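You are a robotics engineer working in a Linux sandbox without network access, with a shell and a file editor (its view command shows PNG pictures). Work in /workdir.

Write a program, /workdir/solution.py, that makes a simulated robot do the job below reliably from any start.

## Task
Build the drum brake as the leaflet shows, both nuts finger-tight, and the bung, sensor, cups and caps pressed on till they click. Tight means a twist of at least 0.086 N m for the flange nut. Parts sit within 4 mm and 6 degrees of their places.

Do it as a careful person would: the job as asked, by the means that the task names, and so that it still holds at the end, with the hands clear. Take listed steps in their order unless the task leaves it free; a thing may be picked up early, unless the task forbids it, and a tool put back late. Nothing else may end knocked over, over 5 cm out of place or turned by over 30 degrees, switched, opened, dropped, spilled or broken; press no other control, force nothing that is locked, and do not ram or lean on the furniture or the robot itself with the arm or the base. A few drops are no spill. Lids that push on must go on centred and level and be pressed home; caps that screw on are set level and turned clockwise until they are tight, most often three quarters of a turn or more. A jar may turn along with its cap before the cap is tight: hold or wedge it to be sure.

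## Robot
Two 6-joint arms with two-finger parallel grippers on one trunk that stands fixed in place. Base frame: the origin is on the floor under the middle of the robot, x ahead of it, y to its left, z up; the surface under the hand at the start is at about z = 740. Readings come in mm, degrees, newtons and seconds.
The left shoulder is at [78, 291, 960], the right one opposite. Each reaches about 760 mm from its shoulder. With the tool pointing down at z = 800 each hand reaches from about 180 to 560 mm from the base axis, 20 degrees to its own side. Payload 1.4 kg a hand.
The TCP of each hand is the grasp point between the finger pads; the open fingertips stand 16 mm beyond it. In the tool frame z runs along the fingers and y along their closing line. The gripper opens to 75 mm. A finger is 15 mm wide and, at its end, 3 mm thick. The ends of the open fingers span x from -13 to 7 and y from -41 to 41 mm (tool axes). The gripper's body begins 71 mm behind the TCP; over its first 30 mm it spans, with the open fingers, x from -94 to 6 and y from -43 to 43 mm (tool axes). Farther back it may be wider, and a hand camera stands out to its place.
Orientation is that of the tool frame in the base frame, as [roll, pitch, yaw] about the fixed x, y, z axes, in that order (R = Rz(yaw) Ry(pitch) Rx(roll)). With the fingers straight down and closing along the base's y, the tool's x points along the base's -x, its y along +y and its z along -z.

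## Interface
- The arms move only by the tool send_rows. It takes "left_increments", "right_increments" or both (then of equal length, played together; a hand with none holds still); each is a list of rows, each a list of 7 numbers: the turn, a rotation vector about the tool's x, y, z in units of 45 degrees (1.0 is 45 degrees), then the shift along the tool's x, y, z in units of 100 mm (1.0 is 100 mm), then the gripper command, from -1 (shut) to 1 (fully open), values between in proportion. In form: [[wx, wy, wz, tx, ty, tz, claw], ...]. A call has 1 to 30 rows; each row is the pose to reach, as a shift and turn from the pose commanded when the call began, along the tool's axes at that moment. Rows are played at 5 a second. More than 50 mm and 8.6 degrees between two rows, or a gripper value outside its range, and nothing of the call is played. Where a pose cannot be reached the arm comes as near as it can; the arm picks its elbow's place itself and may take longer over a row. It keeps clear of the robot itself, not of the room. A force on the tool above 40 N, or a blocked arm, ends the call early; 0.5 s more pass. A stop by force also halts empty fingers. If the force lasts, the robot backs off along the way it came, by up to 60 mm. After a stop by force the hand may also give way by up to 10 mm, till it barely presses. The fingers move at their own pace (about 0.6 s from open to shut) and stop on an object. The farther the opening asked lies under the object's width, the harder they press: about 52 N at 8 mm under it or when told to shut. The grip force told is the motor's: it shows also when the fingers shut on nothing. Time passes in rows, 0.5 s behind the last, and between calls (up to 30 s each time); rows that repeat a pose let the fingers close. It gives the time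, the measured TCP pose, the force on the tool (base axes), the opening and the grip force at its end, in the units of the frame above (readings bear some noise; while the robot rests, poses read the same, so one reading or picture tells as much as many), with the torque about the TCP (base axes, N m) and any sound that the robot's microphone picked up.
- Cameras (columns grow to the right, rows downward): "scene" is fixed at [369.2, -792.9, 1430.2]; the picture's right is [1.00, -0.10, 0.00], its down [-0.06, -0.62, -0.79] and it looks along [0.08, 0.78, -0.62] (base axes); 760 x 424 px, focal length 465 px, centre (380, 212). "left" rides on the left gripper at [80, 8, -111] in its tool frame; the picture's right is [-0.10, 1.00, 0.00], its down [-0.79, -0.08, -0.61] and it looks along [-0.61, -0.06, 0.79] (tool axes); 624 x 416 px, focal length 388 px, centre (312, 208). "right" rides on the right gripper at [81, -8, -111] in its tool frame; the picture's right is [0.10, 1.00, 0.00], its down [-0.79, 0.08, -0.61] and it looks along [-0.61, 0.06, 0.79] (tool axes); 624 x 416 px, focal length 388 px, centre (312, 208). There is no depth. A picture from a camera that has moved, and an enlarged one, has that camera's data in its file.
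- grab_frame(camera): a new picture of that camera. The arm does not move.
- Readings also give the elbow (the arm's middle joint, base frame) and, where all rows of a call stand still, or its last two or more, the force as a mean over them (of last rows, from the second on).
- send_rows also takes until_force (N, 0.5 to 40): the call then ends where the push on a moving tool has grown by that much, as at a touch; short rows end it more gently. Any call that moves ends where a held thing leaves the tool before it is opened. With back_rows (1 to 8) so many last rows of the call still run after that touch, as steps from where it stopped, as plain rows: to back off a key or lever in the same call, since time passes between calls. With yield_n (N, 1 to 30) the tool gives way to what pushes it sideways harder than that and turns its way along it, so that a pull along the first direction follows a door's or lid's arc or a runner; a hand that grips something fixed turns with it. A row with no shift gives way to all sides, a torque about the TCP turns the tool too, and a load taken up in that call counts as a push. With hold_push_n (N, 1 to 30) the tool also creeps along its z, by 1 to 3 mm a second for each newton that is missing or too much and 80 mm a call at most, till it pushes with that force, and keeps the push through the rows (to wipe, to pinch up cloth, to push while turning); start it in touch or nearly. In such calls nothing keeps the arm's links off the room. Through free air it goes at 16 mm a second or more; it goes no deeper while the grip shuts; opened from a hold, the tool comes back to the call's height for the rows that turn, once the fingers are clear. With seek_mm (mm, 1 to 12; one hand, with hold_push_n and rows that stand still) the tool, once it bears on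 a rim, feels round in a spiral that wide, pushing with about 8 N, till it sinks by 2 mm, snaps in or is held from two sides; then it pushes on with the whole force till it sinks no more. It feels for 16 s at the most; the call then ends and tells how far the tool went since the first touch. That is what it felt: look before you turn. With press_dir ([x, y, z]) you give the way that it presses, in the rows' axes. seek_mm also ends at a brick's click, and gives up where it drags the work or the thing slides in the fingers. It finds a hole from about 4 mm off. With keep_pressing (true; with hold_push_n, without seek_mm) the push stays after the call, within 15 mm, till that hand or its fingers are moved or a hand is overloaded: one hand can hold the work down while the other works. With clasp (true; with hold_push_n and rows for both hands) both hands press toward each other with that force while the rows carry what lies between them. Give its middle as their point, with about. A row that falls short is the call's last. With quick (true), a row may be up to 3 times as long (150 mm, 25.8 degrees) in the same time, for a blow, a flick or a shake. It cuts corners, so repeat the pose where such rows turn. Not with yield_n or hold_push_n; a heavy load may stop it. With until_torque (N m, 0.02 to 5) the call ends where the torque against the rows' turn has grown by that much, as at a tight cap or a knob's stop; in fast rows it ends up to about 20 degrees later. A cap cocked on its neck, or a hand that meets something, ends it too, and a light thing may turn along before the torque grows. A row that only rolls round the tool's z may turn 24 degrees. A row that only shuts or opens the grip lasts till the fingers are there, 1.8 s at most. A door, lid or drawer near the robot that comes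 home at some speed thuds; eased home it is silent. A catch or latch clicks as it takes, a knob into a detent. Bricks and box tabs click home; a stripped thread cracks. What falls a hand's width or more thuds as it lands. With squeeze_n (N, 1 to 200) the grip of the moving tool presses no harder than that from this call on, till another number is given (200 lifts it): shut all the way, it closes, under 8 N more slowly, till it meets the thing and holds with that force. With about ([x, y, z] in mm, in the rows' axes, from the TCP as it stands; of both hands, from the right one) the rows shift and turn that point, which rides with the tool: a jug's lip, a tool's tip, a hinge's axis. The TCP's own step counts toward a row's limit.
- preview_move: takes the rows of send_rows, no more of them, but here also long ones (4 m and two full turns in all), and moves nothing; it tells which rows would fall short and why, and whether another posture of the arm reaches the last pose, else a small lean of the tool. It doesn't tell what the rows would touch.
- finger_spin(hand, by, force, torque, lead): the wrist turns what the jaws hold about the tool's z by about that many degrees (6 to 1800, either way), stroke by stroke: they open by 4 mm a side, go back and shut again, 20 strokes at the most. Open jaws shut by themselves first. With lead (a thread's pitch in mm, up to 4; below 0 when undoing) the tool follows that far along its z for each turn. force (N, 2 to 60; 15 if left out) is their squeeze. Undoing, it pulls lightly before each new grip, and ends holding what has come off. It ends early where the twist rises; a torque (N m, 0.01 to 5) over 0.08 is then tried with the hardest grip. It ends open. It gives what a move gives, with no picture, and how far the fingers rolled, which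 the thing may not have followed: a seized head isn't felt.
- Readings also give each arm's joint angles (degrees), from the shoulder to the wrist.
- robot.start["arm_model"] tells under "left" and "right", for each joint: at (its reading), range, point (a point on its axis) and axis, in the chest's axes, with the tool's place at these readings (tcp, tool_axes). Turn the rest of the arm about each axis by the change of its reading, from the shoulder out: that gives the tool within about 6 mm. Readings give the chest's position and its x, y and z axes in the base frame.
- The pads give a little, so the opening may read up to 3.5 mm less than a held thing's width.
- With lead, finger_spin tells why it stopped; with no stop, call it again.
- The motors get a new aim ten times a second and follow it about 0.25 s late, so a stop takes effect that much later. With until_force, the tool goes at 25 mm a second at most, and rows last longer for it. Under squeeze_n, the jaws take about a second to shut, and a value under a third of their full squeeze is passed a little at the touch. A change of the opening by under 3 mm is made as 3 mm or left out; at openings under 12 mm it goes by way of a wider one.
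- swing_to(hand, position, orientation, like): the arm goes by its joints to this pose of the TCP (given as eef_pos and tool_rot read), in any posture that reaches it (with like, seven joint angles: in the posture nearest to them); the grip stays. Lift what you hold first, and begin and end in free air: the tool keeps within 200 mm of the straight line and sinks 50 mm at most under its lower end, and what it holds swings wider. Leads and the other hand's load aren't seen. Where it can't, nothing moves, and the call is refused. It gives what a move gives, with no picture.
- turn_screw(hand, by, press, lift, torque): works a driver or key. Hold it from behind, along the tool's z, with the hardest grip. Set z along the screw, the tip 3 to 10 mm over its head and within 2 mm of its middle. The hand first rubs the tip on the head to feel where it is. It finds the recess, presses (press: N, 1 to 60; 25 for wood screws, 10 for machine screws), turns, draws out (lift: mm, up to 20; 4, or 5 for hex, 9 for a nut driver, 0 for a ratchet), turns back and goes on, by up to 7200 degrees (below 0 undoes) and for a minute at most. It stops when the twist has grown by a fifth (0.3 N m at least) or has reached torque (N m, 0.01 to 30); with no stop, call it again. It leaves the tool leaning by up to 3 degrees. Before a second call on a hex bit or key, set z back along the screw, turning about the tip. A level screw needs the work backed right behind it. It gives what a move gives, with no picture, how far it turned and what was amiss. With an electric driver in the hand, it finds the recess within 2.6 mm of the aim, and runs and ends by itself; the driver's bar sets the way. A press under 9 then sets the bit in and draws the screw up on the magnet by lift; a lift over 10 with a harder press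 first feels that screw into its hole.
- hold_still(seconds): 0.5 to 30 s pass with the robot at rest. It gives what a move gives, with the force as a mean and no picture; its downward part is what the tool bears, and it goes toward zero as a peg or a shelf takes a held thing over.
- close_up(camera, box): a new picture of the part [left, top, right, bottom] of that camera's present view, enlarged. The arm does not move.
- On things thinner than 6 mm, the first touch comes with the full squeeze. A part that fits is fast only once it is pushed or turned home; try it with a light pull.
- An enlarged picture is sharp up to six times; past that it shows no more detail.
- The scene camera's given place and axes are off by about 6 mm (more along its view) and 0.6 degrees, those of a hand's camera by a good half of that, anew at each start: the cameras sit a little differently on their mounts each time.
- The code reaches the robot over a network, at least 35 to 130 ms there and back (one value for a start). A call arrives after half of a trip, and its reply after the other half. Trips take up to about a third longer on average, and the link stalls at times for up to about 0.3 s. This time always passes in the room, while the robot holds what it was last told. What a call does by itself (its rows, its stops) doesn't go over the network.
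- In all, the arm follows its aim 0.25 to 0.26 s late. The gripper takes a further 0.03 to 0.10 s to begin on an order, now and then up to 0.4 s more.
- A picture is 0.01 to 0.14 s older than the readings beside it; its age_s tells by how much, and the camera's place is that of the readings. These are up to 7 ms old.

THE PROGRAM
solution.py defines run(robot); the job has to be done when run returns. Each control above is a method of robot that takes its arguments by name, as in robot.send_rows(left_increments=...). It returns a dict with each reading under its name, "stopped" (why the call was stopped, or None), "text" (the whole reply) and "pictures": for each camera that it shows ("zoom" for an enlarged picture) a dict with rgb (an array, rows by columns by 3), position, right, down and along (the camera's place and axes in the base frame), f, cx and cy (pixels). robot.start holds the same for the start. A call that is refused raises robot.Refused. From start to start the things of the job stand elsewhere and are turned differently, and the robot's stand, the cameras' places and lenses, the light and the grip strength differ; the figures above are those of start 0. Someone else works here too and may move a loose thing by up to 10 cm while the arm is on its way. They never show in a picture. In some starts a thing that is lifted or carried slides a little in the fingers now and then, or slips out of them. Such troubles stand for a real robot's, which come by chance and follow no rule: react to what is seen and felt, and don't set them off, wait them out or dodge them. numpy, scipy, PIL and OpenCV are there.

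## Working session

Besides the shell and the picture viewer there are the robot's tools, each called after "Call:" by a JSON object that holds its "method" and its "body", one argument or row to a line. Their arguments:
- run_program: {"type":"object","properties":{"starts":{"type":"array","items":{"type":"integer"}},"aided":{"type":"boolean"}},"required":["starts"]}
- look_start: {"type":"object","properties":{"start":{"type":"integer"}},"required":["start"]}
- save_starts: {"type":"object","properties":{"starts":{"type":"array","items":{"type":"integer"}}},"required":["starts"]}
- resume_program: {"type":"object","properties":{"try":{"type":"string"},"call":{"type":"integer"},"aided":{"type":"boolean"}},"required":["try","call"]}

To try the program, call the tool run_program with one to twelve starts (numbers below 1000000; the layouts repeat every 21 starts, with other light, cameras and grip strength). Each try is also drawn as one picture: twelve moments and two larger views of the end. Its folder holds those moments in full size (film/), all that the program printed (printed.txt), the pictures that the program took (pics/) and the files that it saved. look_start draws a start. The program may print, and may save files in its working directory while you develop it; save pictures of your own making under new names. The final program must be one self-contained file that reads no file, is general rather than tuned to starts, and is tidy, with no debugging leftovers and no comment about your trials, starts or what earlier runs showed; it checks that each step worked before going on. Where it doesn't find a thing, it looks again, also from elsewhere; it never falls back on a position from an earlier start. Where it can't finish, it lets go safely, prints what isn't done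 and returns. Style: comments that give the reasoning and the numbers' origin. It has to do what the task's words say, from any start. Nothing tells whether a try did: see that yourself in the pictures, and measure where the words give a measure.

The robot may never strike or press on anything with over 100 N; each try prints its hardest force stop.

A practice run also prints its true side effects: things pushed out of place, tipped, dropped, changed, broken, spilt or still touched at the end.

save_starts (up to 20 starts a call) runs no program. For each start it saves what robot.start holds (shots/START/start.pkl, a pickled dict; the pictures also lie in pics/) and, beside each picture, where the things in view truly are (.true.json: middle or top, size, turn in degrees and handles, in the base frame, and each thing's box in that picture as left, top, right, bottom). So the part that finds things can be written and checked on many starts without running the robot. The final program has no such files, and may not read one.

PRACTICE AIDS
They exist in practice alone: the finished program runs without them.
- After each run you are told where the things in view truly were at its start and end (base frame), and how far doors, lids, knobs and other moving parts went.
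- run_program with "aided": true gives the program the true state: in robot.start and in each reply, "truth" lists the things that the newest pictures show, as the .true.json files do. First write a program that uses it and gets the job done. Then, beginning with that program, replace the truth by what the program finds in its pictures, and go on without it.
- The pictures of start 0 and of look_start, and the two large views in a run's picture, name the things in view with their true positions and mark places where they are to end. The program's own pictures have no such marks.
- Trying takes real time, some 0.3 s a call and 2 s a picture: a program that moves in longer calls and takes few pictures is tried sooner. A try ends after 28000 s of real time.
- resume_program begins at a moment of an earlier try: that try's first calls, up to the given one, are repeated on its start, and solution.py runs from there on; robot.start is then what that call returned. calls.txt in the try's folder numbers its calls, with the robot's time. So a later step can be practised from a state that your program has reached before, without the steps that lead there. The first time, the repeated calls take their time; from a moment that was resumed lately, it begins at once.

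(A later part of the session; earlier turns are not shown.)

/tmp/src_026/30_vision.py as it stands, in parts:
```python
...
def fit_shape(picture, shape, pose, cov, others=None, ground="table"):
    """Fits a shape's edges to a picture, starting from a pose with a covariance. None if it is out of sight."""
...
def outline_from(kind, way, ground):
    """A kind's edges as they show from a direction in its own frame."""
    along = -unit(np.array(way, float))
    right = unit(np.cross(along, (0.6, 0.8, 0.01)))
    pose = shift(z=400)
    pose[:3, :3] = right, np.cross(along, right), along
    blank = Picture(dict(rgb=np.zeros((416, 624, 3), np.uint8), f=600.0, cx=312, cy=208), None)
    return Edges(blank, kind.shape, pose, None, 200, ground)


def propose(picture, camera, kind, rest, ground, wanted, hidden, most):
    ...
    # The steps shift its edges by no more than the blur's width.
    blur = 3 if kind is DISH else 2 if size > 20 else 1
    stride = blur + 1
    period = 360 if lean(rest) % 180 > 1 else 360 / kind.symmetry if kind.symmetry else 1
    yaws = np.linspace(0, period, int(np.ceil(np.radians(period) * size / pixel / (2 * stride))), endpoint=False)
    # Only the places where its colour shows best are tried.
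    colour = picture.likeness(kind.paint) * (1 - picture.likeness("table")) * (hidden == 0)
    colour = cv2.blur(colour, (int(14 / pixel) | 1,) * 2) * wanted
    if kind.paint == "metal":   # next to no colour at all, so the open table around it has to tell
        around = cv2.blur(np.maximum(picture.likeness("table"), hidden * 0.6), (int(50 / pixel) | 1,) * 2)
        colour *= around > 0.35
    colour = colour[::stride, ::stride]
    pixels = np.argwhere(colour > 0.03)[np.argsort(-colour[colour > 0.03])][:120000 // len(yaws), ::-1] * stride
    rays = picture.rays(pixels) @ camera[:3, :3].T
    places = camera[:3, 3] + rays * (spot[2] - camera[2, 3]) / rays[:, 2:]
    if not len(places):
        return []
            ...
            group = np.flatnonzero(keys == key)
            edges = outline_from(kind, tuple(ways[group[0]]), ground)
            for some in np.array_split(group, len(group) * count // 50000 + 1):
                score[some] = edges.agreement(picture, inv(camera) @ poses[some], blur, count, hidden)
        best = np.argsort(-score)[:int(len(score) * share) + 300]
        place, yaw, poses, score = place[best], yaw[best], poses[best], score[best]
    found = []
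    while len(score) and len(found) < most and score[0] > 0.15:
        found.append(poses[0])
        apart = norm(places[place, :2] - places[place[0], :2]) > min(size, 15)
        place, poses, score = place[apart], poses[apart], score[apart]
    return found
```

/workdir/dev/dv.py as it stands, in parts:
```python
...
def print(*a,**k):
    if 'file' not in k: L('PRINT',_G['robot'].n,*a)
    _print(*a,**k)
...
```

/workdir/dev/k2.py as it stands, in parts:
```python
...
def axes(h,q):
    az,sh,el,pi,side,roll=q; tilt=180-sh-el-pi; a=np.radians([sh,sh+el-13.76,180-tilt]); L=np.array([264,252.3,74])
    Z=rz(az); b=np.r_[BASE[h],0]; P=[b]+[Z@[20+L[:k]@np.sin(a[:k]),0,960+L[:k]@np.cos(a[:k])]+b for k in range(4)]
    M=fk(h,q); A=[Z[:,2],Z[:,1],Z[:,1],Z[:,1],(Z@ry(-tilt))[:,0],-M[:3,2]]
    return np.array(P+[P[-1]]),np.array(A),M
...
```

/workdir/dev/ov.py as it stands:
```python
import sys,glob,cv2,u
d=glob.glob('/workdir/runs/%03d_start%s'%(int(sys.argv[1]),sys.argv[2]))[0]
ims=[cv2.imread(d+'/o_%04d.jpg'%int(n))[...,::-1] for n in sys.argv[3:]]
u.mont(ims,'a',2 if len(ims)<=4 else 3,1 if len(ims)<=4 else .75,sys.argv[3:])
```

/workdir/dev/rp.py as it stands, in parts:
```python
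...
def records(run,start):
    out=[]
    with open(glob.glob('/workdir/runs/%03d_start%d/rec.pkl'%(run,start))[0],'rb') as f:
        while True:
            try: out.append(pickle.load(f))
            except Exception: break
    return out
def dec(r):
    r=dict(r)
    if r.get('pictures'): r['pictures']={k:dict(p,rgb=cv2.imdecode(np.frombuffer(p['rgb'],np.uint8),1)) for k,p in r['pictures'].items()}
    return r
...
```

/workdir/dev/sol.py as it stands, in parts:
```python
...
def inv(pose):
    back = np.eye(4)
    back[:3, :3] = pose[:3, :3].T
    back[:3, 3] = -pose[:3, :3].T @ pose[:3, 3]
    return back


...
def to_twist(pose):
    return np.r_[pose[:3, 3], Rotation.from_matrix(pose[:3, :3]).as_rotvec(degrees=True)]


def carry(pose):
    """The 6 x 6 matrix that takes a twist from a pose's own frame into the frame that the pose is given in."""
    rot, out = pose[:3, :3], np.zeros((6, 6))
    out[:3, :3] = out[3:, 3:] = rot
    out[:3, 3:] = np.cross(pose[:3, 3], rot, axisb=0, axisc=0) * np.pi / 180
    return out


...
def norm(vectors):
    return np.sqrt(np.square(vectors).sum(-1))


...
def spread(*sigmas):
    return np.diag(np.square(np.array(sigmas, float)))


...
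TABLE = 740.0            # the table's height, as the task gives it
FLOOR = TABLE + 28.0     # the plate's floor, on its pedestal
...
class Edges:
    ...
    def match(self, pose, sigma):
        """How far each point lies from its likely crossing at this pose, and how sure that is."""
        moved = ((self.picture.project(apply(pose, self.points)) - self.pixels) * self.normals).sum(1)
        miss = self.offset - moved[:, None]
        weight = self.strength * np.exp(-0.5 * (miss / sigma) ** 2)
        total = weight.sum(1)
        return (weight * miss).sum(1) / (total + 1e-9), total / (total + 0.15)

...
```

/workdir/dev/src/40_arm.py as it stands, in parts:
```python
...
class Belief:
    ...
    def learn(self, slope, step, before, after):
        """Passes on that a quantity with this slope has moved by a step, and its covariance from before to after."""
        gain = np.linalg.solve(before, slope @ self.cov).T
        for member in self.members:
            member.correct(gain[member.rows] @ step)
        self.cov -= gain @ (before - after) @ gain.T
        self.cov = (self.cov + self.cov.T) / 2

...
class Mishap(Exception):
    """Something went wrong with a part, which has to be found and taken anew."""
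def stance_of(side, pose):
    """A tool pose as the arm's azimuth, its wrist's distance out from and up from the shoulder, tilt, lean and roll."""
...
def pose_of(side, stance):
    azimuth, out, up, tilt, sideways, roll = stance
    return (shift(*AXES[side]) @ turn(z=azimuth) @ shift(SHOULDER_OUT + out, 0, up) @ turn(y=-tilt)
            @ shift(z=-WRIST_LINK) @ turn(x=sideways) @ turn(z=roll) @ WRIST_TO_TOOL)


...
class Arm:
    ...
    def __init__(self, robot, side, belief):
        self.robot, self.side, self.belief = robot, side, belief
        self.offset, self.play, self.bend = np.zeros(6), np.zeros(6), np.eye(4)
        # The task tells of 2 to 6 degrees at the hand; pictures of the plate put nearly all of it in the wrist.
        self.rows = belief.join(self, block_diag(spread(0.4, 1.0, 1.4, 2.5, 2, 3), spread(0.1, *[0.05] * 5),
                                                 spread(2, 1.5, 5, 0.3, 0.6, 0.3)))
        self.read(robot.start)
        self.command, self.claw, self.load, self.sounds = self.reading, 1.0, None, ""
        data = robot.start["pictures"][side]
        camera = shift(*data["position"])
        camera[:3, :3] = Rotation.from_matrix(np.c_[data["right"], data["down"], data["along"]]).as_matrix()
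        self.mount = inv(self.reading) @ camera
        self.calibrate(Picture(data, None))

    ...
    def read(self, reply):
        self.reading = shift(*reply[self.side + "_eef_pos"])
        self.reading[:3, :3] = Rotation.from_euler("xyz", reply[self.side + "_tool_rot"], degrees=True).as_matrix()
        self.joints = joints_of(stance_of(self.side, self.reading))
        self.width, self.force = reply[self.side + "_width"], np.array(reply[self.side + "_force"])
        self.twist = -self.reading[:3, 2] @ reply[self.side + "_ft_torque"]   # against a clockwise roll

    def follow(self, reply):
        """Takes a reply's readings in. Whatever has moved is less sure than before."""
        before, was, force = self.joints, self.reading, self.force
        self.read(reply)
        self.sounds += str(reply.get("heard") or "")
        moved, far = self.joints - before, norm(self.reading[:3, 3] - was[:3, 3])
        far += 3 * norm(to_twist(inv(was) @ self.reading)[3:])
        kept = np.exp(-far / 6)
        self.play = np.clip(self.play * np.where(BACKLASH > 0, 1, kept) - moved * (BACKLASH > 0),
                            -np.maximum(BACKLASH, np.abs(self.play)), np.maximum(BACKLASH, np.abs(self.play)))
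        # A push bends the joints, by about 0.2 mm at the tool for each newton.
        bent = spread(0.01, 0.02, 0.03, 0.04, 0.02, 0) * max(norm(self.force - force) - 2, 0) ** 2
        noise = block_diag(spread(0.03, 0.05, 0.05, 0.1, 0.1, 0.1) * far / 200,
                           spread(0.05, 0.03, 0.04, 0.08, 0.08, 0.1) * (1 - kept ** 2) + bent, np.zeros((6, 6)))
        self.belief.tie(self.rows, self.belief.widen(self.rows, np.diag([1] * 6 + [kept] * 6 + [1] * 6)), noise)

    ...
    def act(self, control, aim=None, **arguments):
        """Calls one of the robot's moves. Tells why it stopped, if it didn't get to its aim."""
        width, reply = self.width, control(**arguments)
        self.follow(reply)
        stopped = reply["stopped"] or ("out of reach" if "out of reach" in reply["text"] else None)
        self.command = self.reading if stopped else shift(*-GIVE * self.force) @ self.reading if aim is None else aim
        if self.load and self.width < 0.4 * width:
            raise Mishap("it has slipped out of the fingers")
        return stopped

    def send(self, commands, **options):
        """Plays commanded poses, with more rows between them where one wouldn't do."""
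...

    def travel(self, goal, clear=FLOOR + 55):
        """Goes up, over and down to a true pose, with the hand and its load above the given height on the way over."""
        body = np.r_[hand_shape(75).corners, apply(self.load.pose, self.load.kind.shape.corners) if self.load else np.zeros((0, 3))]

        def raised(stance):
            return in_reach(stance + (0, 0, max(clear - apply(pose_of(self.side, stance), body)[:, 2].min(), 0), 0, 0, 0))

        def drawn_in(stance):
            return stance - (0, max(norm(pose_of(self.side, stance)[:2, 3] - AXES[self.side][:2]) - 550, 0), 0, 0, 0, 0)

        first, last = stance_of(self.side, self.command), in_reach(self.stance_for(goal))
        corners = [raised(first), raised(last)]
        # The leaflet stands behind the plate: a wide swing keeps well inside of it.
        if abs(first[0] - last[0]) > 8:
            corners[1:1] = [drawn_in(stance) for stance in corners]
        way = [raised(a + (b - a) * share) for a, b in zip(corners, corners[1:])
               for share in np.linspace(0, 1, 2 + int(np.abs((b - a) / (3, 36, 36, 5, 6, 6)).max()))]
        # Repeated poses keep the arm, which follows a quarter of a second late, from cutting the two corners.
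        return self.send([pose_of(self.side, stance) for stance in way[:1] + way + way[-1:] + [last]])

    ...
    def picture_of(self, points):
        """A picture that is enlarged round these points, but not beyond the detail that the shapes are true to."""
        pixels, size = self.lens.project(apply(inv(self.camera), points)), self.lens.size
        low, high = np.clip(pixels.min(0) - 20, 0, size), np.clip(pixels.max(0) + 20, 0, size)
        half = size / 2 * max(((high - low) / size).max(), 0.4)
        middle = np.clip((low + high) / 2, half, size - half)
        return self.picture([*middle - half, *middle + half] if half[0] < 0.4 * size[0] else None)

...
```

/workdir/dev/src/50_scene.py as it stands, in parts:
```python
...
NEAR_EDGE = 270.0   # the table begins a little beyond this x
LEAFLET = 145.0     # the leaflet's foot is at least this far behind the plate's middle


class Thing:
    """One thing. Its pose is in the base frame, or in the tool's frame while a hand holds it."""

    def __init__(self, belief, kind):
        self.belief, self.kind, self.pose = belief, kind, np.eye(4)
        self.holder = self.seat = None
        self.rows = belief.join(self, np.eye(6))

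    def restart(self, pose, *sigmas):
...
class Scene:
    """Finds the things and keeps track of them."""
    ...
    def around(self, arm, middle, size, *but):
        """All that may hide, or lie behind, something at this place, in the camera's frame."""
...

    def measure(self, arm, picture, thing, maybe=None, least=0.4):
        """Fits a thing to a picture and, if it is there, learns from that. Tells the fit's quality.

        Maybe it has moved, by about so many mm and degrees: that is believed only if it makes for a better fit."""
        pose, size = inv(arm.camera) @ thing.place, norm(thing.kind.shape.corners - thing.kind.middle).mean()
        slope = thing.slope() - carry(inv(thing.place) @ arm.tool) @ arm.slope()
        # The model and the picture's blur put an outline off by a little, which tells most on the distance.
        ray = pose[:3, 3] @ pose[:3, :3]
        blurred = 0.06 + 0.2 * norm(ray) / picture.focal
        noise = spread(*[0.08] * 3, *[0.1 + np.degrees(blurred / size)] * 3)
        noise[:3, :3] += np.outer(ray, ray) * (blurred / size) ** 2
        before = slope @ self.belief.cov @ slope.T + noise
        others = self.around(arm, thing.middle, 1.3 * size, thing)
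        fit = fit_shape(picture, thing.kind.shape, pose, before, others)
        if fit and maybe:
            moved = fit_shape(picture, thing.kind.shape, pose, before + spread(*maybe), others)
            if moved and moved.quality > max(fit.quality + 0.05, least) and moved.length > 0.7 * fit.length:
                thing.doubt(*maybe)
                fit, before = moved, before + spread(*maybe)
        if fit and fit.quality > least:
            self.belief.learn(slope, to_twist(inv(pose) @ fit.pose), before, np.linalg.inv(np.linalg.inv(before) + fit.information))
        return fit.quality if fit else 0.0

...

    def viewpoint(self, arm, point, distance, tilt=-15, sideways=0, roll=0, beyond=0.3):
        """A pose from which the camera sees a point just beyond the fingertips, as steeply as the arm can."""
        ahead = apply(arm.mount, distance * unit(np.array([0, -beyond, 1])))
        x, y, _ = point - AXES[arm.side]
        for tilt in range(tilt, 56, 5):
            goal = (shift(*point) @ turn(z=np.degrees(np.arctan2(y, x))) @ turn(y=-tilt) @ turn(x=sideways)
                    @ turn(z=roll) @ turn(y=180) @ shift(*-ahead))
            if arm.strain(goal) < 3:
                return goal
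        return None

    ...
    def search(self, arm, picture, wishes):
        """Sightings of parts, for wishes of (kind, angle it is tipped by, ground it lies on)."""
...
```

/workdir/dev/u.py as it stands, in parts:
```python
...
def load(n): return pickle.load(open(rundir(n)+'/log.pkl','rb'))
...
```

```bash
cd /workdir/dev; python3 - <<'E'
from rp import *
R=records(30,0)
for i in (347,348,350):
    n,k,r=R[i]; print(i,n,len(k['left_increments']),r['time_s'],r['left_eef_pos'],r['left_width'],r['left_grasp_force'],r['stopped'],r.get('heard'))
print(np.array(R[350][1]['left_increments'])[:8]*[45,45,45,100,100,100,1])
# slides seen in held parts
import re
for st in (0,5,9):
    for l in open('/workdir/runs/030_start%d/log.txt'%st):
        m=re.match(r' +see (.{3,10}?) q(\S+) moved \[(.*)\]',l)
        if re.match(r'\d+ ',l): last=l.split()[:2]; w=l.split(' w')[-1].split()[0]
        if m and not m[1].startswith('back'):
            v=np.array(m[3].split(),float)
            if np.abs(v[3:]).max()>3.5: print(st,last,w,l.strip())
E
python3 ov.py 30 9 172 188 190 195
```

```text
347 send_rows 1 675.4 [355.5, 5.2, 762.4] 12.2 51.9 None None
348 send_rows 3 676.7 [355.7, 4.6, 800.4] 12.2 51.9 None None
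350 send_rows 17 678.5 [356.3, 4.4, 843.6] 0.0 40.2 stopped in row 4 (left hand): the held thing left the tool; the commanded pose is now the measured one None
[[  0.     0.     0.    -3.96  -0.25 -21.    -1.  ]
 [  0.     0.     0.    -7.92  -0.51 -42.    -1.  ]
 [ -0.    -0.    -0.    -7.92  -0.51 -42.    -1.  ]
 [ -0.    -0.    -0.    -7.92  -0.51 -42.    -1.  ]
 [ -0.    -0.    -0.    -7.92  -0.51 -42.    -1.  ]
 [ -1.49   0.43  -7.31 -10.86  10.89 -41.7   -1.  ]
 [ -3.03   0.73 -14.61 -13.95  22.59 -41.35  -1.  ]
 [ -4.59   0.91 -21.91 -17.15  34.67 -40.95  -1.  ]]
0 ['158', 'glide'] 46.0 see wheel cyli q0.79 moved [ 3.5 -1.3  6.7 -0.8  8.4  0.7]
0 ['228', 'travel'] 32.7 see flange nut q0.73 moved [ 0.5 -6.5  0.5 -0.1 -0.1 -6.0]
0 ['264', 'send'] 23.2 see flange nut q0.76 moved [ -0.3   0.2   0.3   0.3   0.4 -14.8]
0 ['273', 'send'] 23.2 see flange nut q0.74 moved [ -0.2   0.0   0.2  -0.0   0.2 -19.2]
0 ['282', 'send'] 23.2 see flange nut q0.73 moved [ -0.1  -0.1   0.1  -0.1  -0.0 -14.3]
0 ['291', 'send'] 23.2 see flange nut q0.74 moved [-0.1  0.1  0.1 -0.0  0.1 -6.3]
0 ['300', 'send'] 23.2 see flange nut q0.73 moved [ -0.0   0.1  -0.1   0.0   0.1 -13.8]
0 ['305', 'send'] 23.2 see flange nut q0.71 moved [-0.0 -0.1  0.1  0.0  0.1 -7.2]
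0 ['313', 'send'] 23.2 see flange nut q0.73 moved [-0.4  0.0  0.9 -0.0 -0.1 -4.0]
0 ['403', 'send'] 23.2 see flange nut q0.75 moved [  0.2  -0.1  -0.6   0.7  -0.4 -52.8]
0 ['428', 'send'] 23.2 see flange nut q0.76 moved [ -0.0   0.1   0.0   0.3  -0.0 -31.6]
0 ['453', 'send'] 23.2 see flange nut q0.75 moved [-0.0  0.1  0.0  0.1 -0.2 28.6]
0 ['478', 'send'] 23.2 see flange nut q0.74 moved [ 0.0  0.0 -0.1 -0.1 -0.2 28.1]
0 ['503', 'send'] 23.2 see flange nut q0.70 moved [ 0.1 -0.2  0.3  0.1  0.2 26.4]
0 ['524', 'send'] 23.2 see flange nut q0.74 moved [  0.1   0.1  -0.4  -0.0   0.1 -23.7]
0 ['532', 'send'] 23.2 see flange nut q0.73 moved [-0.2  0.3  0.3  0.1 -0.1 -3.6]
0 ['569', 'wriggle'] 15.6 see hold-down  q0.74 moved [ 0.3 -0.0 -0.0  0.7 -3.6  0.6]
0 ['595', 'wriggle'] 15.6 see hold-down  q0.71 moved [-0.6 -1.3  0.7  4.2 -3.9  1.2]
0 ['654', 'travel'] 20.9 see spring cup q0.70 moved [ 0.8 -1.6 -0.5  2.4 -6.9  0.0]
0 ['656', 'glide'] 20.9 see spring cup q0.75 moved [-0.7  1.2  0.9 -3.1  6.5  1.2]
0 ['909', 'wriggle'] 12.9 see pivot cap q0.61 moved [-3.4  1.7  1.8 -2.4 -4.6  1.4]
5 ['269', 'send'] 23.4 see flange nut q0.70 moved [ -0.4   0.1   0.4   0.1   0.6 -17.2]
5 ['278', 'send'] 23.0 see flange nut q0.66 moved [  0.1   0.0   0.1   0.1  -0.2 -25.3]
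5 ['287', 'send'] 23.0 see flange nut q0.69 moved [ -0.1  -0.2   0.1  -0.0  -0.3 -11.3]
5 ['296', 'send'] 23.0 see flange nut q0.68 moved [ -0.1  -0.1  -0.1  -0.3  -0.0 -10.8]
5 ['305', 'send'] 23.0 see flange nut q0.69 moved [ -0.0  -0.1  -0.0  -0.2  -0.0 -10.2]
5 ['310', 'send'] 23.0 see flange nut q0.65 moved [-0.1 -0.0  0.0  0.2  0.0 -6.9]
5 ['325', 'send'] 23.0 see flange nut q0.69 moved [ 0.0 -0.1  0.1 -0.0 -0.1 10.8]
5 ['330', 'travel'] 33.1 see flange nut q0.69 moved [ 1.4 -4.6 -0.1 -0.1 -0.1 -4.2]
5 ['382', 'send'] 23.5 see flange nut q0.62 moved [-0.3  0.3  0.5  0.5 -0.2 19.5]
5 ['407', 'send'] 22.9 see flange nut q0.69 moved [-0.1  0.3 -0.2  0.0 -0.4  8.3]
5 ['432', 'send'] 23.0 see flange nut q0.65 moved [ -0.1  -0.0   0.5   0.1  -0.0 -35.4]
5 ['457', 'send'] 23.0 see flange nut q0.67 moved [  0.0  -0.1   0.2   0.2   0.1 -35.5]
5 ['474', 'send'] 23.0 see flange nut q0.67 moved [ 0.0  0.1 -0.0  0.0  0.0 36.8]
5 ['479', 'send'] 23.2 see flange nut q0.67 moved [-0.1  0.1  0.0 -0.0 -0.0 -5.8]
5 ['484', 'send'] 23.0 see flange nut q0.67 moved [-0.0 -0.0  0.1  0.0  0.0 -6.6]
5 ['489', 'send'] 23.0 see flange nut q0.67 moved [-0.0  0.1 -0.0 -0.0 -0.0 -5.8]
5 ['494', 'send'] 23.0 see flange nut q0.66 moved [ 0.0  0.0 -0.0  0.0 -0.0 -6.3]
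5 ['499', 'send'] 23.2 see flange nut q0.68 moved [-0.0  0.1 -0.1 -0.0 -0.0 -6.6]
5 ['504', 'send'] 23.2 see flange nut q0.67 moved [ 0.0  0.1 -0.1  0.0 -0.0 -5.1]
5 ['509', 'send'] 23.0 see flange nut q0.66 moved [ 0.0  0.0  0.0  0.0  0.0 -6.0]
5 ['518', 'glide'] 23.0 see flange nut q0.69 moved [-0.4  1.0  1.0  0.1 -0.4 -3.8]
5 ['575', 'travel'] 15.8 see hold-down  q0.73 moved [-0.1  1.3 -0.8 -0.3  3.7  0.0]
5 ['586', 'glide'] 32.8 see hold-down  q0.73 moved [ 0.3 -1.9 -1.7 -3.8 -1.3 -1.4]
9 ['78', 'travel'] 15.5 see bung q0.66 moved [ 0.2 -0.1 -1.5  0.2  3.7  0.2]
9 ['196', 'travel'] 5.8 see trailing s q0.48 moved [ 5.7  1.1  0.4 -0.1  1.0  7.9]
9 ['198', 'glide'] 5.8 see trailing s q0.74 moved [ 7.0  0.1  0.2 -0.0 -0.8  4.5]
9 ['274', 'send'] 23.4 see flange nut q0.77 moved [ -0.5   0.1   0.3  -0.0   0.9 -16.4]
9 ['283', 'send'] 23.0 see flange nut q0.73 moved [-0.0  0.1  0.3 -0.1 -0.2 34.1]
9 ['292', 'send'] 23.0 see flange nut q0.73 moved [  0.0   0.0   0.1  -0.1  -0.2 -10.8]
9 ['301', 'send'] 23.0 see flange nut q0.72 moved [ -0.0   0.1  -0.0   0.0   0.0 -10.7]
9 ['310', 'send'] 23.0 see flange nut q0.72 moved [  0.0   0.0  -0.1  -0.0  -0.0 -10.7]
9 ['315', 'send'] 23.0 see flange nut q0.73 moved [ 0.1  0.1 -0.0  0.0  0.0 -5.0]
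9 ['375', 'send'] 23.8 see flange nut q0.73 moved [-0.0  0.1 -0.3  0.2 -0.3 26.0]
9 ['400', 'send'] 23.8 see flange nut q0.74 moved [ -0.0   0.1  -0.0   0.1  -0.0 -34.5]
9 ['425', 'send'] 22.7 see flange nut q0.75 moved [  0.1  -0.0   0.1  -0.0   0.1 -30.8]
9 ['450', 'send'] 23.8 see flange nut q0.73 moved [  0.0   0.1  -0.0   0.0  -0.2 -28.8]
9 ['475', 'send'] 23.0 see flange nut q0.73 moved [ 0.1 -0.0 -0.1 -0.1 -0.1 -8.4]
9 ['500', 'send'] 23.0 see flange nut q0.73 moved [ 0.0  0.0 -0.0 -0.1  0.1 24.7]
9 ['507', 'send'] 23.0 see flange nut q0.73 moved [ 0.0 -0.2 -0.2  0.0 -0.0 -4.0]
9 ['546', 'wriggle'] 15.5 see hold-down  q0.74 moved [ 0.0  1.8  1.1 -2.0 -5.4  0.2]
9 ['572', 'wriggle'] 15.5 see hold-down  q0.67 moved [ 0.3 -1.3  0.1 -0.7 -4.6 -0.7]
```

View /workdir/v/a.png

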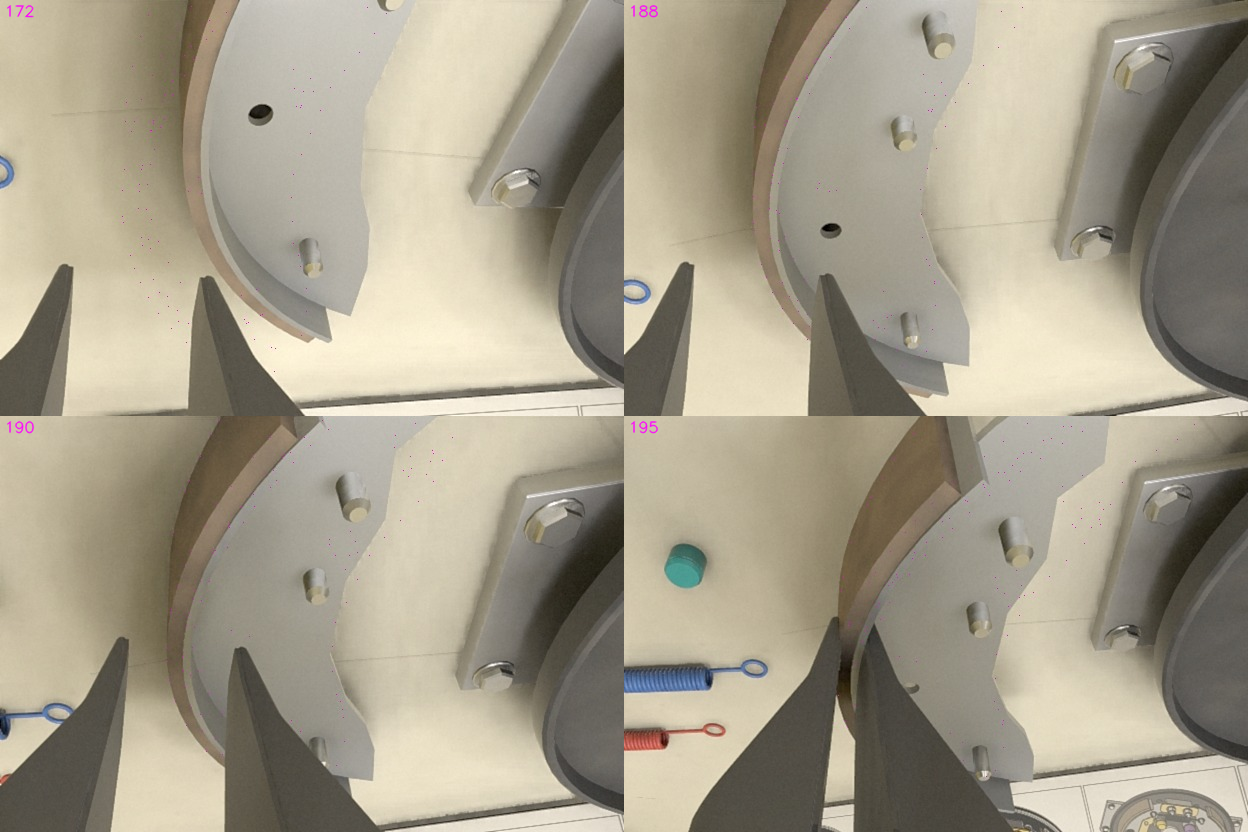

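```bash
cd /workdir/dev; python3 - <<'E'
import pickle,numpy as np
np.set_printoptions(suppress=True,precision=1,linewidth=200,floatmode='fixed')
for st in (0,5,9):
    K=pickle.load(open('/tmp/k_30_%d.pkl'%st,'rb')); print(st,len(K),'q<.6:',sum(k['q']<.6 for k in K),'q<.4:',sum(k['q']<.4 for k in K))
    for k in K:
        if k['q']+.12>=k['qw']>k['q']+.04 and k['qw']>.4:
            d=k['e']-k['b']; e=k['e']
            print(' ',k['n'],k['side'][0],(k['load'] or '-')[:5],'q %.2f %.2f'%(k['q'],k['qw']),'L%d'%k['len'],'d %.1f %.1f'%(d[1:4].sum(),d[4]),'st',k['st'][3:].round(),'f',k['f'])
E
sed -n 1,110p src/10_geo.py; cat build.py; cat u.py
```

```text
0 162 q<.6: 24 q<.4: 4
  20 r - q 0.58 0.63 L381 d -0.9 0.6 st [-18.0   1.0  -0.0] f [ 2.0  0.5 -0.1]
  146 l wheel q 0.53 0.63 L1330 d 1.9 1.4 st [ 14.0 -17.0 106.0] f [-4.9  1.3  3.4]
  793 r red s q 0.68 0.74 L946 d -0.0 1.6 st [-1.0 29.0 87.0] f [-0.1 -0.2  0.3]
  814 l red s q 0.50 0.54 L372 d 0.1 0.6 st [29.0 16.0 21.0] f [-1.9 -1.7  4.9]
  819 l red s q 0.57 0.64 L325 d -0.5 -0.1 st [28.0 15.0 21.0] f [ 0.3 -0.5  0.4]
  824 l red s q 0.78 0.84 L269 d 0.1 -0.3 st [28.0 15.0 21.0] f [ 0.2  0.5 -0.8]
  862 l blue  q 0.67 0.71 L1395 d -0.1 0.2 st [11.0  7.0 28.0] f [-2.3  1.9  3.2]
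5 173 q<.6: 22 q<.4: 0
  580 r hold- q 0.69 0.73 L675 d -0.4 -0.3 st [13.0 23.0 60.0] f [-3.1 -1.2 -1.6]
  583 r hold- q 0.59 0.66 L1024 d -0.1 -0.2 st [13.0 23.0 60.0] f [-2.7 -0.5  0.1]
  707 r handb q 0.71 0.77 L1026 d -0.1 0.6 st [26.0  1.0 -2.0] f [0.8 0.0 0.7]
  784 l red s q 0.69 0.76 L248 d -0.1 -0.1 st [26.0 11.0 26.0] f [ 0.2 -1.0  2.7]
  839 l pivot q 0.78 0.83 L227 d -0.2 0.2 st [17.0 18.0 50.0] f [ 3.0 -1.2  1.9]
9 179 q<.6: 17 q<.4: 0
  605 l sprin q 0.73 0.79 L736 d -0.1 -0.3 st [  8.0 -11.0 -53.0] f [-0.4  0.8  1.1]
  827 l red s q 0.67 0.76 L214 d -0.4 -0.2 st [23.0 13.0 26.0] f [ 0.4 -0.8  0.2]
  837 l - q 0.64 0.71 L378 d -0.6 0.2 st [22.0 13.0 26.0] f [-1.5  0.9  0.5]
"""Builds the drum brake of the leaflet with two soft arms and their hand cameras.

The arms' readings are off by millimetres and degrees, while the parts fit their pins within a millimetre. So every
part is known by its shape, and its pose is measured by fitting the shape's edges to the hand cameras' pictures. One
Kalman filter holds the parts' poses together with the arms' errors. Each part is then picked with a grasp that is
planned for both ends of its way, steered over its seat by eye, lowered, pressed or screwed home, and checked.

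Lengths are in mm, angles in degrees, forces in N. Poses are 4 x 4 matrices.
"""
from dataclasses import dataclass, field
from functools import cached_property, lru_cache
from itertools import product

import cv2
import numpy as np
from scipy.linalg import block_diag
from scipy.spatial import ConvexHull, Delaunay, KDTree
from scipy.spatial.transform import Rotation

# ---------------------------------------------------------------- poses

UP = np.array([0.0, 0.0, 1.0])


def turn(x=0.0, y=0.0, z=0.0):
    """The pose that turns by a rotation vector."""
    pose = np.eye(4)
    pose[:3, :3] = cv2.Rodrigues(np.radians([x, y, z], dtype=float))[0]
    return pose


def shift(x=0.0, y=0.0, z=0.0):
    pose = np.eye(4)
    pose[:3, 3] = x, y, z
    return pose


def inv(pose):
    back = np.eye(4)
    back[:3, :3] = pose[:3, :3].T
    back[:3, 3] = -pose[:3, :3].T @ pose[:3, 3]
    return back


def from_twist(twist):
    """A small motion, given as three shifts and a rotation vector, as a pose."""
    return shift(*twist[:3]) @ turn(*twist[3:])


def from_twists(twists):
    poses = np.tile(np.eye(4), (len(twists), 1, 1))
    poses[:, :3, :3] = Rotation.from_rotvec(twists[:, 3:], degrees=True).as_matrix()
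    poses[:, :3, 3] = twists[:, :3]
    return poses


def to_twist(pose):
    return np.r_[pose[:3, 3], Rotation.from_matrix(pose[:3, :3]).as_rotvec(degrees=True)]


def carry(pose):
    """The 6 x 6 matrix that takes a twist from a pose's own frame into the frame that the pose is given in."""
    rot, out = pose[:3, :3], np.zeros((6, 6))
    out[:3, :3] = out[3:, 3:] = rot
    out[:3, 3:] = np.cross(pose[:3, 3], rot, axisb=0, axisc=0) * np.pi / 180
    return out


def apply(pose, points):
    return np.asarray(points, float) @ pose[:3, :3].T + pose[:3, 3]


def norm(vectors):
    return np.sqrt(np.square(vectors).sum(-1))


def unit(vectors):
    return vectors / (norm(vectors)[..., None] + 1e-12)


def heading(pose):
    return np.degrees(np.arctan2(pose[1, 0], pose[0, 0]))


def lean(pose):
    """The angle between a pose's z axis and that of the frame it is given in."""
    return np.degrees(np.arccos(np.clip(pose[2, 2], -1, 1)))


def wrap(angle, period=360.0):
    return (angle + period / 2) % period - period / 2


def spread(*sigmas):
    return np.diag(np.square(np.array(sigmas, float)))


# ---------------------------------------------------------------- shapes

# Median colours in the hand cameras' pictures, scaled to this colour of the table. Bare metal mirrors whatever is
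# around it, so it may be of any brightness.
COLOURS = dict(table=(190, 185, 160), dark=(50, 50, 49), post=(24, 24, 22), light=(128, 122, 98), grey=(111, 110, 107),
               web=(130, 132, 128), brown=(75, 64, 47), black=(34, 33, 30), finger=(45, 44, 38), purple=(84, 61, 96),
               yellow=(182, 154, 40), teal=(60, 122, 117), green=(46, 77, 45), red=(124, 47, 39), blue=(45, 69, 113),
               tray=(59, 91, 130), orange=(192, 120, 51), brass=(150, 125, 50), metal=(150, 148, 135))
TOLERANCES = dict(table=0.045, metal=0.11)   # of the hue, where it doesn't go with the colour's strength
PAINTS = list(COLOURS)
PALETTE = np.array(list(COLOURS.values()), float)


"""build.py [tail.py]  -> solution.py (src/*.py + optional dev tail)"""
import glob,sys
text=''.join(open(f).read() for f in sorted(glob.glob('/workdir/dev/src/*.py')))
open('/workdir/dev/sol.py','w').write(text)
if len(sys.argv)>1:
    if sys.argv[1]!='final':
        for t in sys.argv[1:]: text+='\n\n'+open('/workdir/dev/'+t).read()
    open('/workdir/solution.py','w').write(text)
print(len(text.split('\n')),'lines')
import numpy as np, cv2, pickle, glob, os
def last(k=-1): return sorted(glob.glob('/workdir/runs/*'))[k]
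def rundir(n): return glob.glob('/workdir/runs/%03d_*'%n)[0]
def load(n): return pickle.load(open(rundir(n)+'/log.pkl','rb'))
def mont(ims,out='m',cols=2,scale=1,labels=None):
    ims=[cv2.resize(m,None,fx=scale,fy=scale,interpolation=cv2.INTER_AREA if scale<1 else cv2.INTER_CUBIC) if scale!=1 else m.copy() for m in ims]
    h=max(m.shape[0] for m in ims); w=max(m.shape[1] for m in ims)
    W=np.zeros((h*((len(ims)+cols-1)//cols),w*cols,3),np.uint8)
    for i,m in enumerate(ims):
        m=np.ascontiguousarray(m)
        if m.ndim==2: m=np.dstack([m]*3)
        if labels is not None: cv2.putText(m,str(labels[i]),(4,16),0,.5,(255,0,255),1,cv2.LINE_AA)
        W[(i//cols)*h:(i//cols)*h+m.shape[0],(i%cols)*w:(i%cols)*w+m.shape[1]]=m
    cv2.imwrite('/workdir/v/%s.png'%out,W[...,::-1])
```

```bash
cd /workdir/dev; cp -r src src_bak30; python3 - <<'E'
import re
def sub(f,a,b,n=1):
    s=open(f).read(); assert s.count(a)>=1,(f,a); 
    assert n!=1 or s.count(a)==1,(f,a,s.count(a))
    open(f,'w').write(s.replace(a,b))
V,A,S,P='src/30_vision.py','src/40_arm.py','src/50_scene.py','src/60_plan.py'
sub(V,"np.zeros((416, 624, 3), np.uint8)","np.zeros((416, 624, 0))")
sub(V,"found.append(poses[0])","found.append(poses[0].copy())")
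sub(V,'''    if kind.paint == "metal":   # next''','''    if kind.paint == "metal" and ground == "table":   # next''')
# arm
sub(A,"kept = np.exp(-far / 6)\n","kept = np.exp(-far / np.array([6, 6, 6, 30, 30, 6]))\n")
sub(A,"np.diag([1] * 6 + [kept] * 6 + [1] * 6)","np.diag(np.r_[[1] * 6, kept, [1] * 6])")
sub(A,'''        width, reply = self.width, control(**arguments)
        self.follow(reply)
''','''        try:
            reply = control(**arguments)
        except self.robot.Refused as refusal:
            raise Mishap(f"a move was refused: {refusal}") from None
        self.follow(reply)
''')
sub(A,'''        if self.load and self.width < 0.4 * width:
''','''        if self.load and self.width < 0.5 * self.gripped:
            self.load = None
''')
sub(A,'''self.command, self.claw, self.load, self.sounds = self.reading, 1.0, None, ""''','''self.command, self.claw, self.sounds = self.reading, 1.0, ""
        self.load, self.gripped = None, 0.0   # the thing in the fingers, and their opening when they took it''')
sub(A,'''    def travel(self, goal, clear=FLOOR + 55):
        """Goes up, over and down to a true pose, with the hand and its load above the given height on the way over."""
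''','''    def travel(self, goal):
        """Goes to a true pose over the plate's pins, and higher if something is in the way. Tells whether it got there."""
        for clear in (FLOOR + 55, FLOOR + 85):
            if not self.send(self.way_over(goal, clear)) or norm((goal - self.tool)[:3, 3]) < 15:
                return True
        return False

    def way_over(self, goal, clear):
        """Commands that go up, over and down, with the hand and its load above the given height on the way over."""
''')
sub(A,"return self.send([pose_of(self.side, stance) for stance in way[:1] + way + way[-1:] + [last]])","return [pose_of(self.side, stance) for stance in way[:1] + way + way[-1:] + [last]]")
# scene
s=open(S).read()
a=s.index("    def measure("); b=s.index("    def viewpoint(")
s=s[:a]+'''    def measure(self, arm, picture, thing, maybe=()):
        """Fits a thing to a picture and, if it is there, learns from that. Tells the fit's quality.

        Maybe it has moved: that is believed only if it makes for a better fit. Where the fixed plate seems to have
        moved, the arm's wrist has."""
        pose, size = inv(arm.camera) @ thing.place, norm(thing.kind.shape.corners - thing.kind.middle).mean()
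        slope = thing.slope() - carry(inv(thing.place) @ arm.tool) @ arm.slope()
        # The model and the picture's blur put an outline off by a little, which tells most on the distance.
        ray = pose[:3, 3] @ pose[:3, :3]
        blurred = 0.06 + 0.2 * norm(ray) / picture.focal
        noise = spread(*[0.08] * 3, *[0.1 + np.degrees(blurred / size)] * 3)
        noise[:3, :3] += np.outer(ray, ray) * (blurred / size) ** 2
        before = slope @ self.belief.cov @ slope.T + noise
        others = self.around(arm, thing.middle, 1.3 * size, thing)
        fit = fit_shape(picture, thing.kind.shape, pose, before, others)
        rows, maybe = (slice(arm.rows.start + 6, arm.rows.start + 12), TIPPED) if thing is self.plate else (thing.rows, maybe)
        for under, sigmas in maybe:
            if fit and fit.quality < under:
                wider = before + slope[:, rows] @ spread(*sigmas) @ slope[:, rows].T
                moved = fit_shape(picture, thing.kind.shape, pose, wider, others)
                if moved and moved.quality > max(fit.quality + 0.07, FOUND) and moved.length > 0.7 * fit.length:
                    self.belief.cov[rows, rows] += spread(*sigmas)
                    fit, before = moved, wider
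        if fit and fit.quality > FOUND:
            self.belief.learn(slope, to_twist(inv(pose) @ fit.pose), before, np.linalg.inv(np.linalg.inv(before) + fit.information))
        return fit.quality if fit else 0.0

    def look(self, arm, things, points=None, maybe=()):
        """Measures things in one picture, which is enlarged round the points, if there are any. Tells how well the last
        thing fits, which is the one that may have moved."""
        picture = arm.picture() if points is None else arm.picture_of(points)
        for thing in things[:-1]:
            self.measure(arm, picture, thing)
        return self.measure(arm, picture, things[-1], maybe)

'''+s[b:]
s=s.replace('''LEAFLET = 145.0     # the leaflet's foot is at least this far behind the plate's middle
''','''LEAFLET = 145.0     # the leaflet's foot is at least this far behind the plate's middle
FOUND = 0.4         # a poorer fit tells nothing; most true ones have a quality of 0.6 to 0.8
# What may have happened, each as the quality under which it is tried, and sigmas along and about a thing's axes.
SLID = ((0.75, (2, 2, 2, 4, 4, 4)), (0.58, (5, 5, 5, 12, 12, 12)))   # in the fingers, or as it was let go
NUDGED = ((0.7, (8, 8, 0.3, 0.2, 0.2, 10)),)                         # over the table
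# The same for an arm's joints: the wrist tips through 2 degrees of play where the hand hangs in balance.
TIPPED = ((0.6, (0.1, 0.2, 0.3, 1.3, 0.7, 0.3)),)
''')
s=s.replace("        self.holder = self.seat = None\n","        self.holder = self.seat = None\n        self.fast = False   # it has clicked, or is tight\n")
open(S,'w').write(s)
E
sed -n '/def search/,$p' src/50_scene.py | head -5; python3 build.py; python3 - <<'E'
from rp import *
R=records(30,5)
class Rb: start=dec(R[0][2])
sc=Scene(Rb())
for arm,side in zip(sc.arms,(1,-1)):
    for x,y in ((380,40),(320,250),(335,400),(320,400),(470,430),(600,430),(690,250),(330,100),(340,500),(690,430),(650,0)):
        v=sc.viewpoint(arm,np.array([x,20+side*y,TABLE]),290); print(arm.side,x,y,None if v is None else stance_of(arm.side,v).round())
import re,collections
Q=[]
for st in (0,5,9):
    L=open('/workdir/runs/030_start%d/log.txt'%st).read().split('\n')
    for i,l in enumerate(L):
        if l.startswith('plan'):
            q=[(float(re.search(r' q(\S+)',x)[1]),x.split()[1]) for x in L[i:i+8] if ' see ' in x][:2]; Q.append(q)
print(sorted(q[0] for q in Q)[:12]); print(sorted(q[1] for q in Q if len(q)>1)[:12])
E
```

```text
    def search(self, arm, picture, wishes):
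        """Sightings of parts, for wishes of (kind, angle it is tipped by, ground it lies on)."""
        camera, sightings = arm.camera, []
        hidden = cv2.dilate(picture.covered(arm.hand()), np.ones((5, 5), np.uint8))
        points = self.on_table(arm, picture)
1743 lines
left 380 40 [-37. 437. 180.  -5.   0.  -0.]
left 320 250 [ -6. 368. 164. -15.   0.  -0.]
left 335 400 [ 24. 406. 164. -15.   0.  -0.]
left 320 400 [ 25. 392. 164. -15.   0.  -0.]
left 470 430 [ 20. 439. 184.  -0.  -0.  -0.]
left 600 430 [ 16. 457. 176.  15.  -0.  -0.]
left 690 250 [ -3. 460. 156.  25.  -0.  -0.]
left 330 100 [-34. 397. 174. -10.   0.  -0.]
left 340 500 [ 38. 428. 174. -10.   0.  -0.]
left 690 430 [ 14. 477. 156.  25.  -0.  -0.]
left 650 0 [-25. 483. 156.  25.  -0.  -0.]
right 380 40 [ 41. 427. 184.  -0.  -0.   1.]
right 320 250 [ 14. 375. 165. -15.  -0.   1.]
right 335 400 [-17. 392. 165. -15.  -0.   1.]
right 320 400 [-18. 378. 165. -15.  -0.   1.]
right 470 430 [-16. 427. 184.  -0.  -0.   1.]
right 600 430 [-12. 448. 176.  15.   0.   0.]
right 690 250 [  6. 463. 156.  25.   0.   0.]
right 330 100 [ 39. 420. 175. -10.  -0.   1.]
right 340 500 [-33. 405. 175. -10.  -0.   1.]
right 690 430 [-10. 469. 156.  25.   0.   0.]
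right 650 0 [ 28. 468. 141.  30.   0.   0.]
[(0.14, 'trailing'), (0.51, 'trailing'), (0.6, 'sensor'), (0.61, 'anchor'), (0.61, 'sensor'), (0.63, 'anchor'), (0.63, 'pawl'), (0.68, 'anchor'), (0.69, 'flange'), (0.69, 'flange'), (0.69, 'flange'), (0.69, 'flange')]
[(0.41, 'spring'), (0.41, 'spring'), (0.46, 'trailing'), (0.55, 'spring'), (0.55, 'spring'), (0.56, 'flange'), (0.57, 'sensor'), (0.58, 'sensor'), (0.59, 'pawl'), (0.6, 'anchor'), (0.6, 'hold-down'), (0.64, 'flange')]
```

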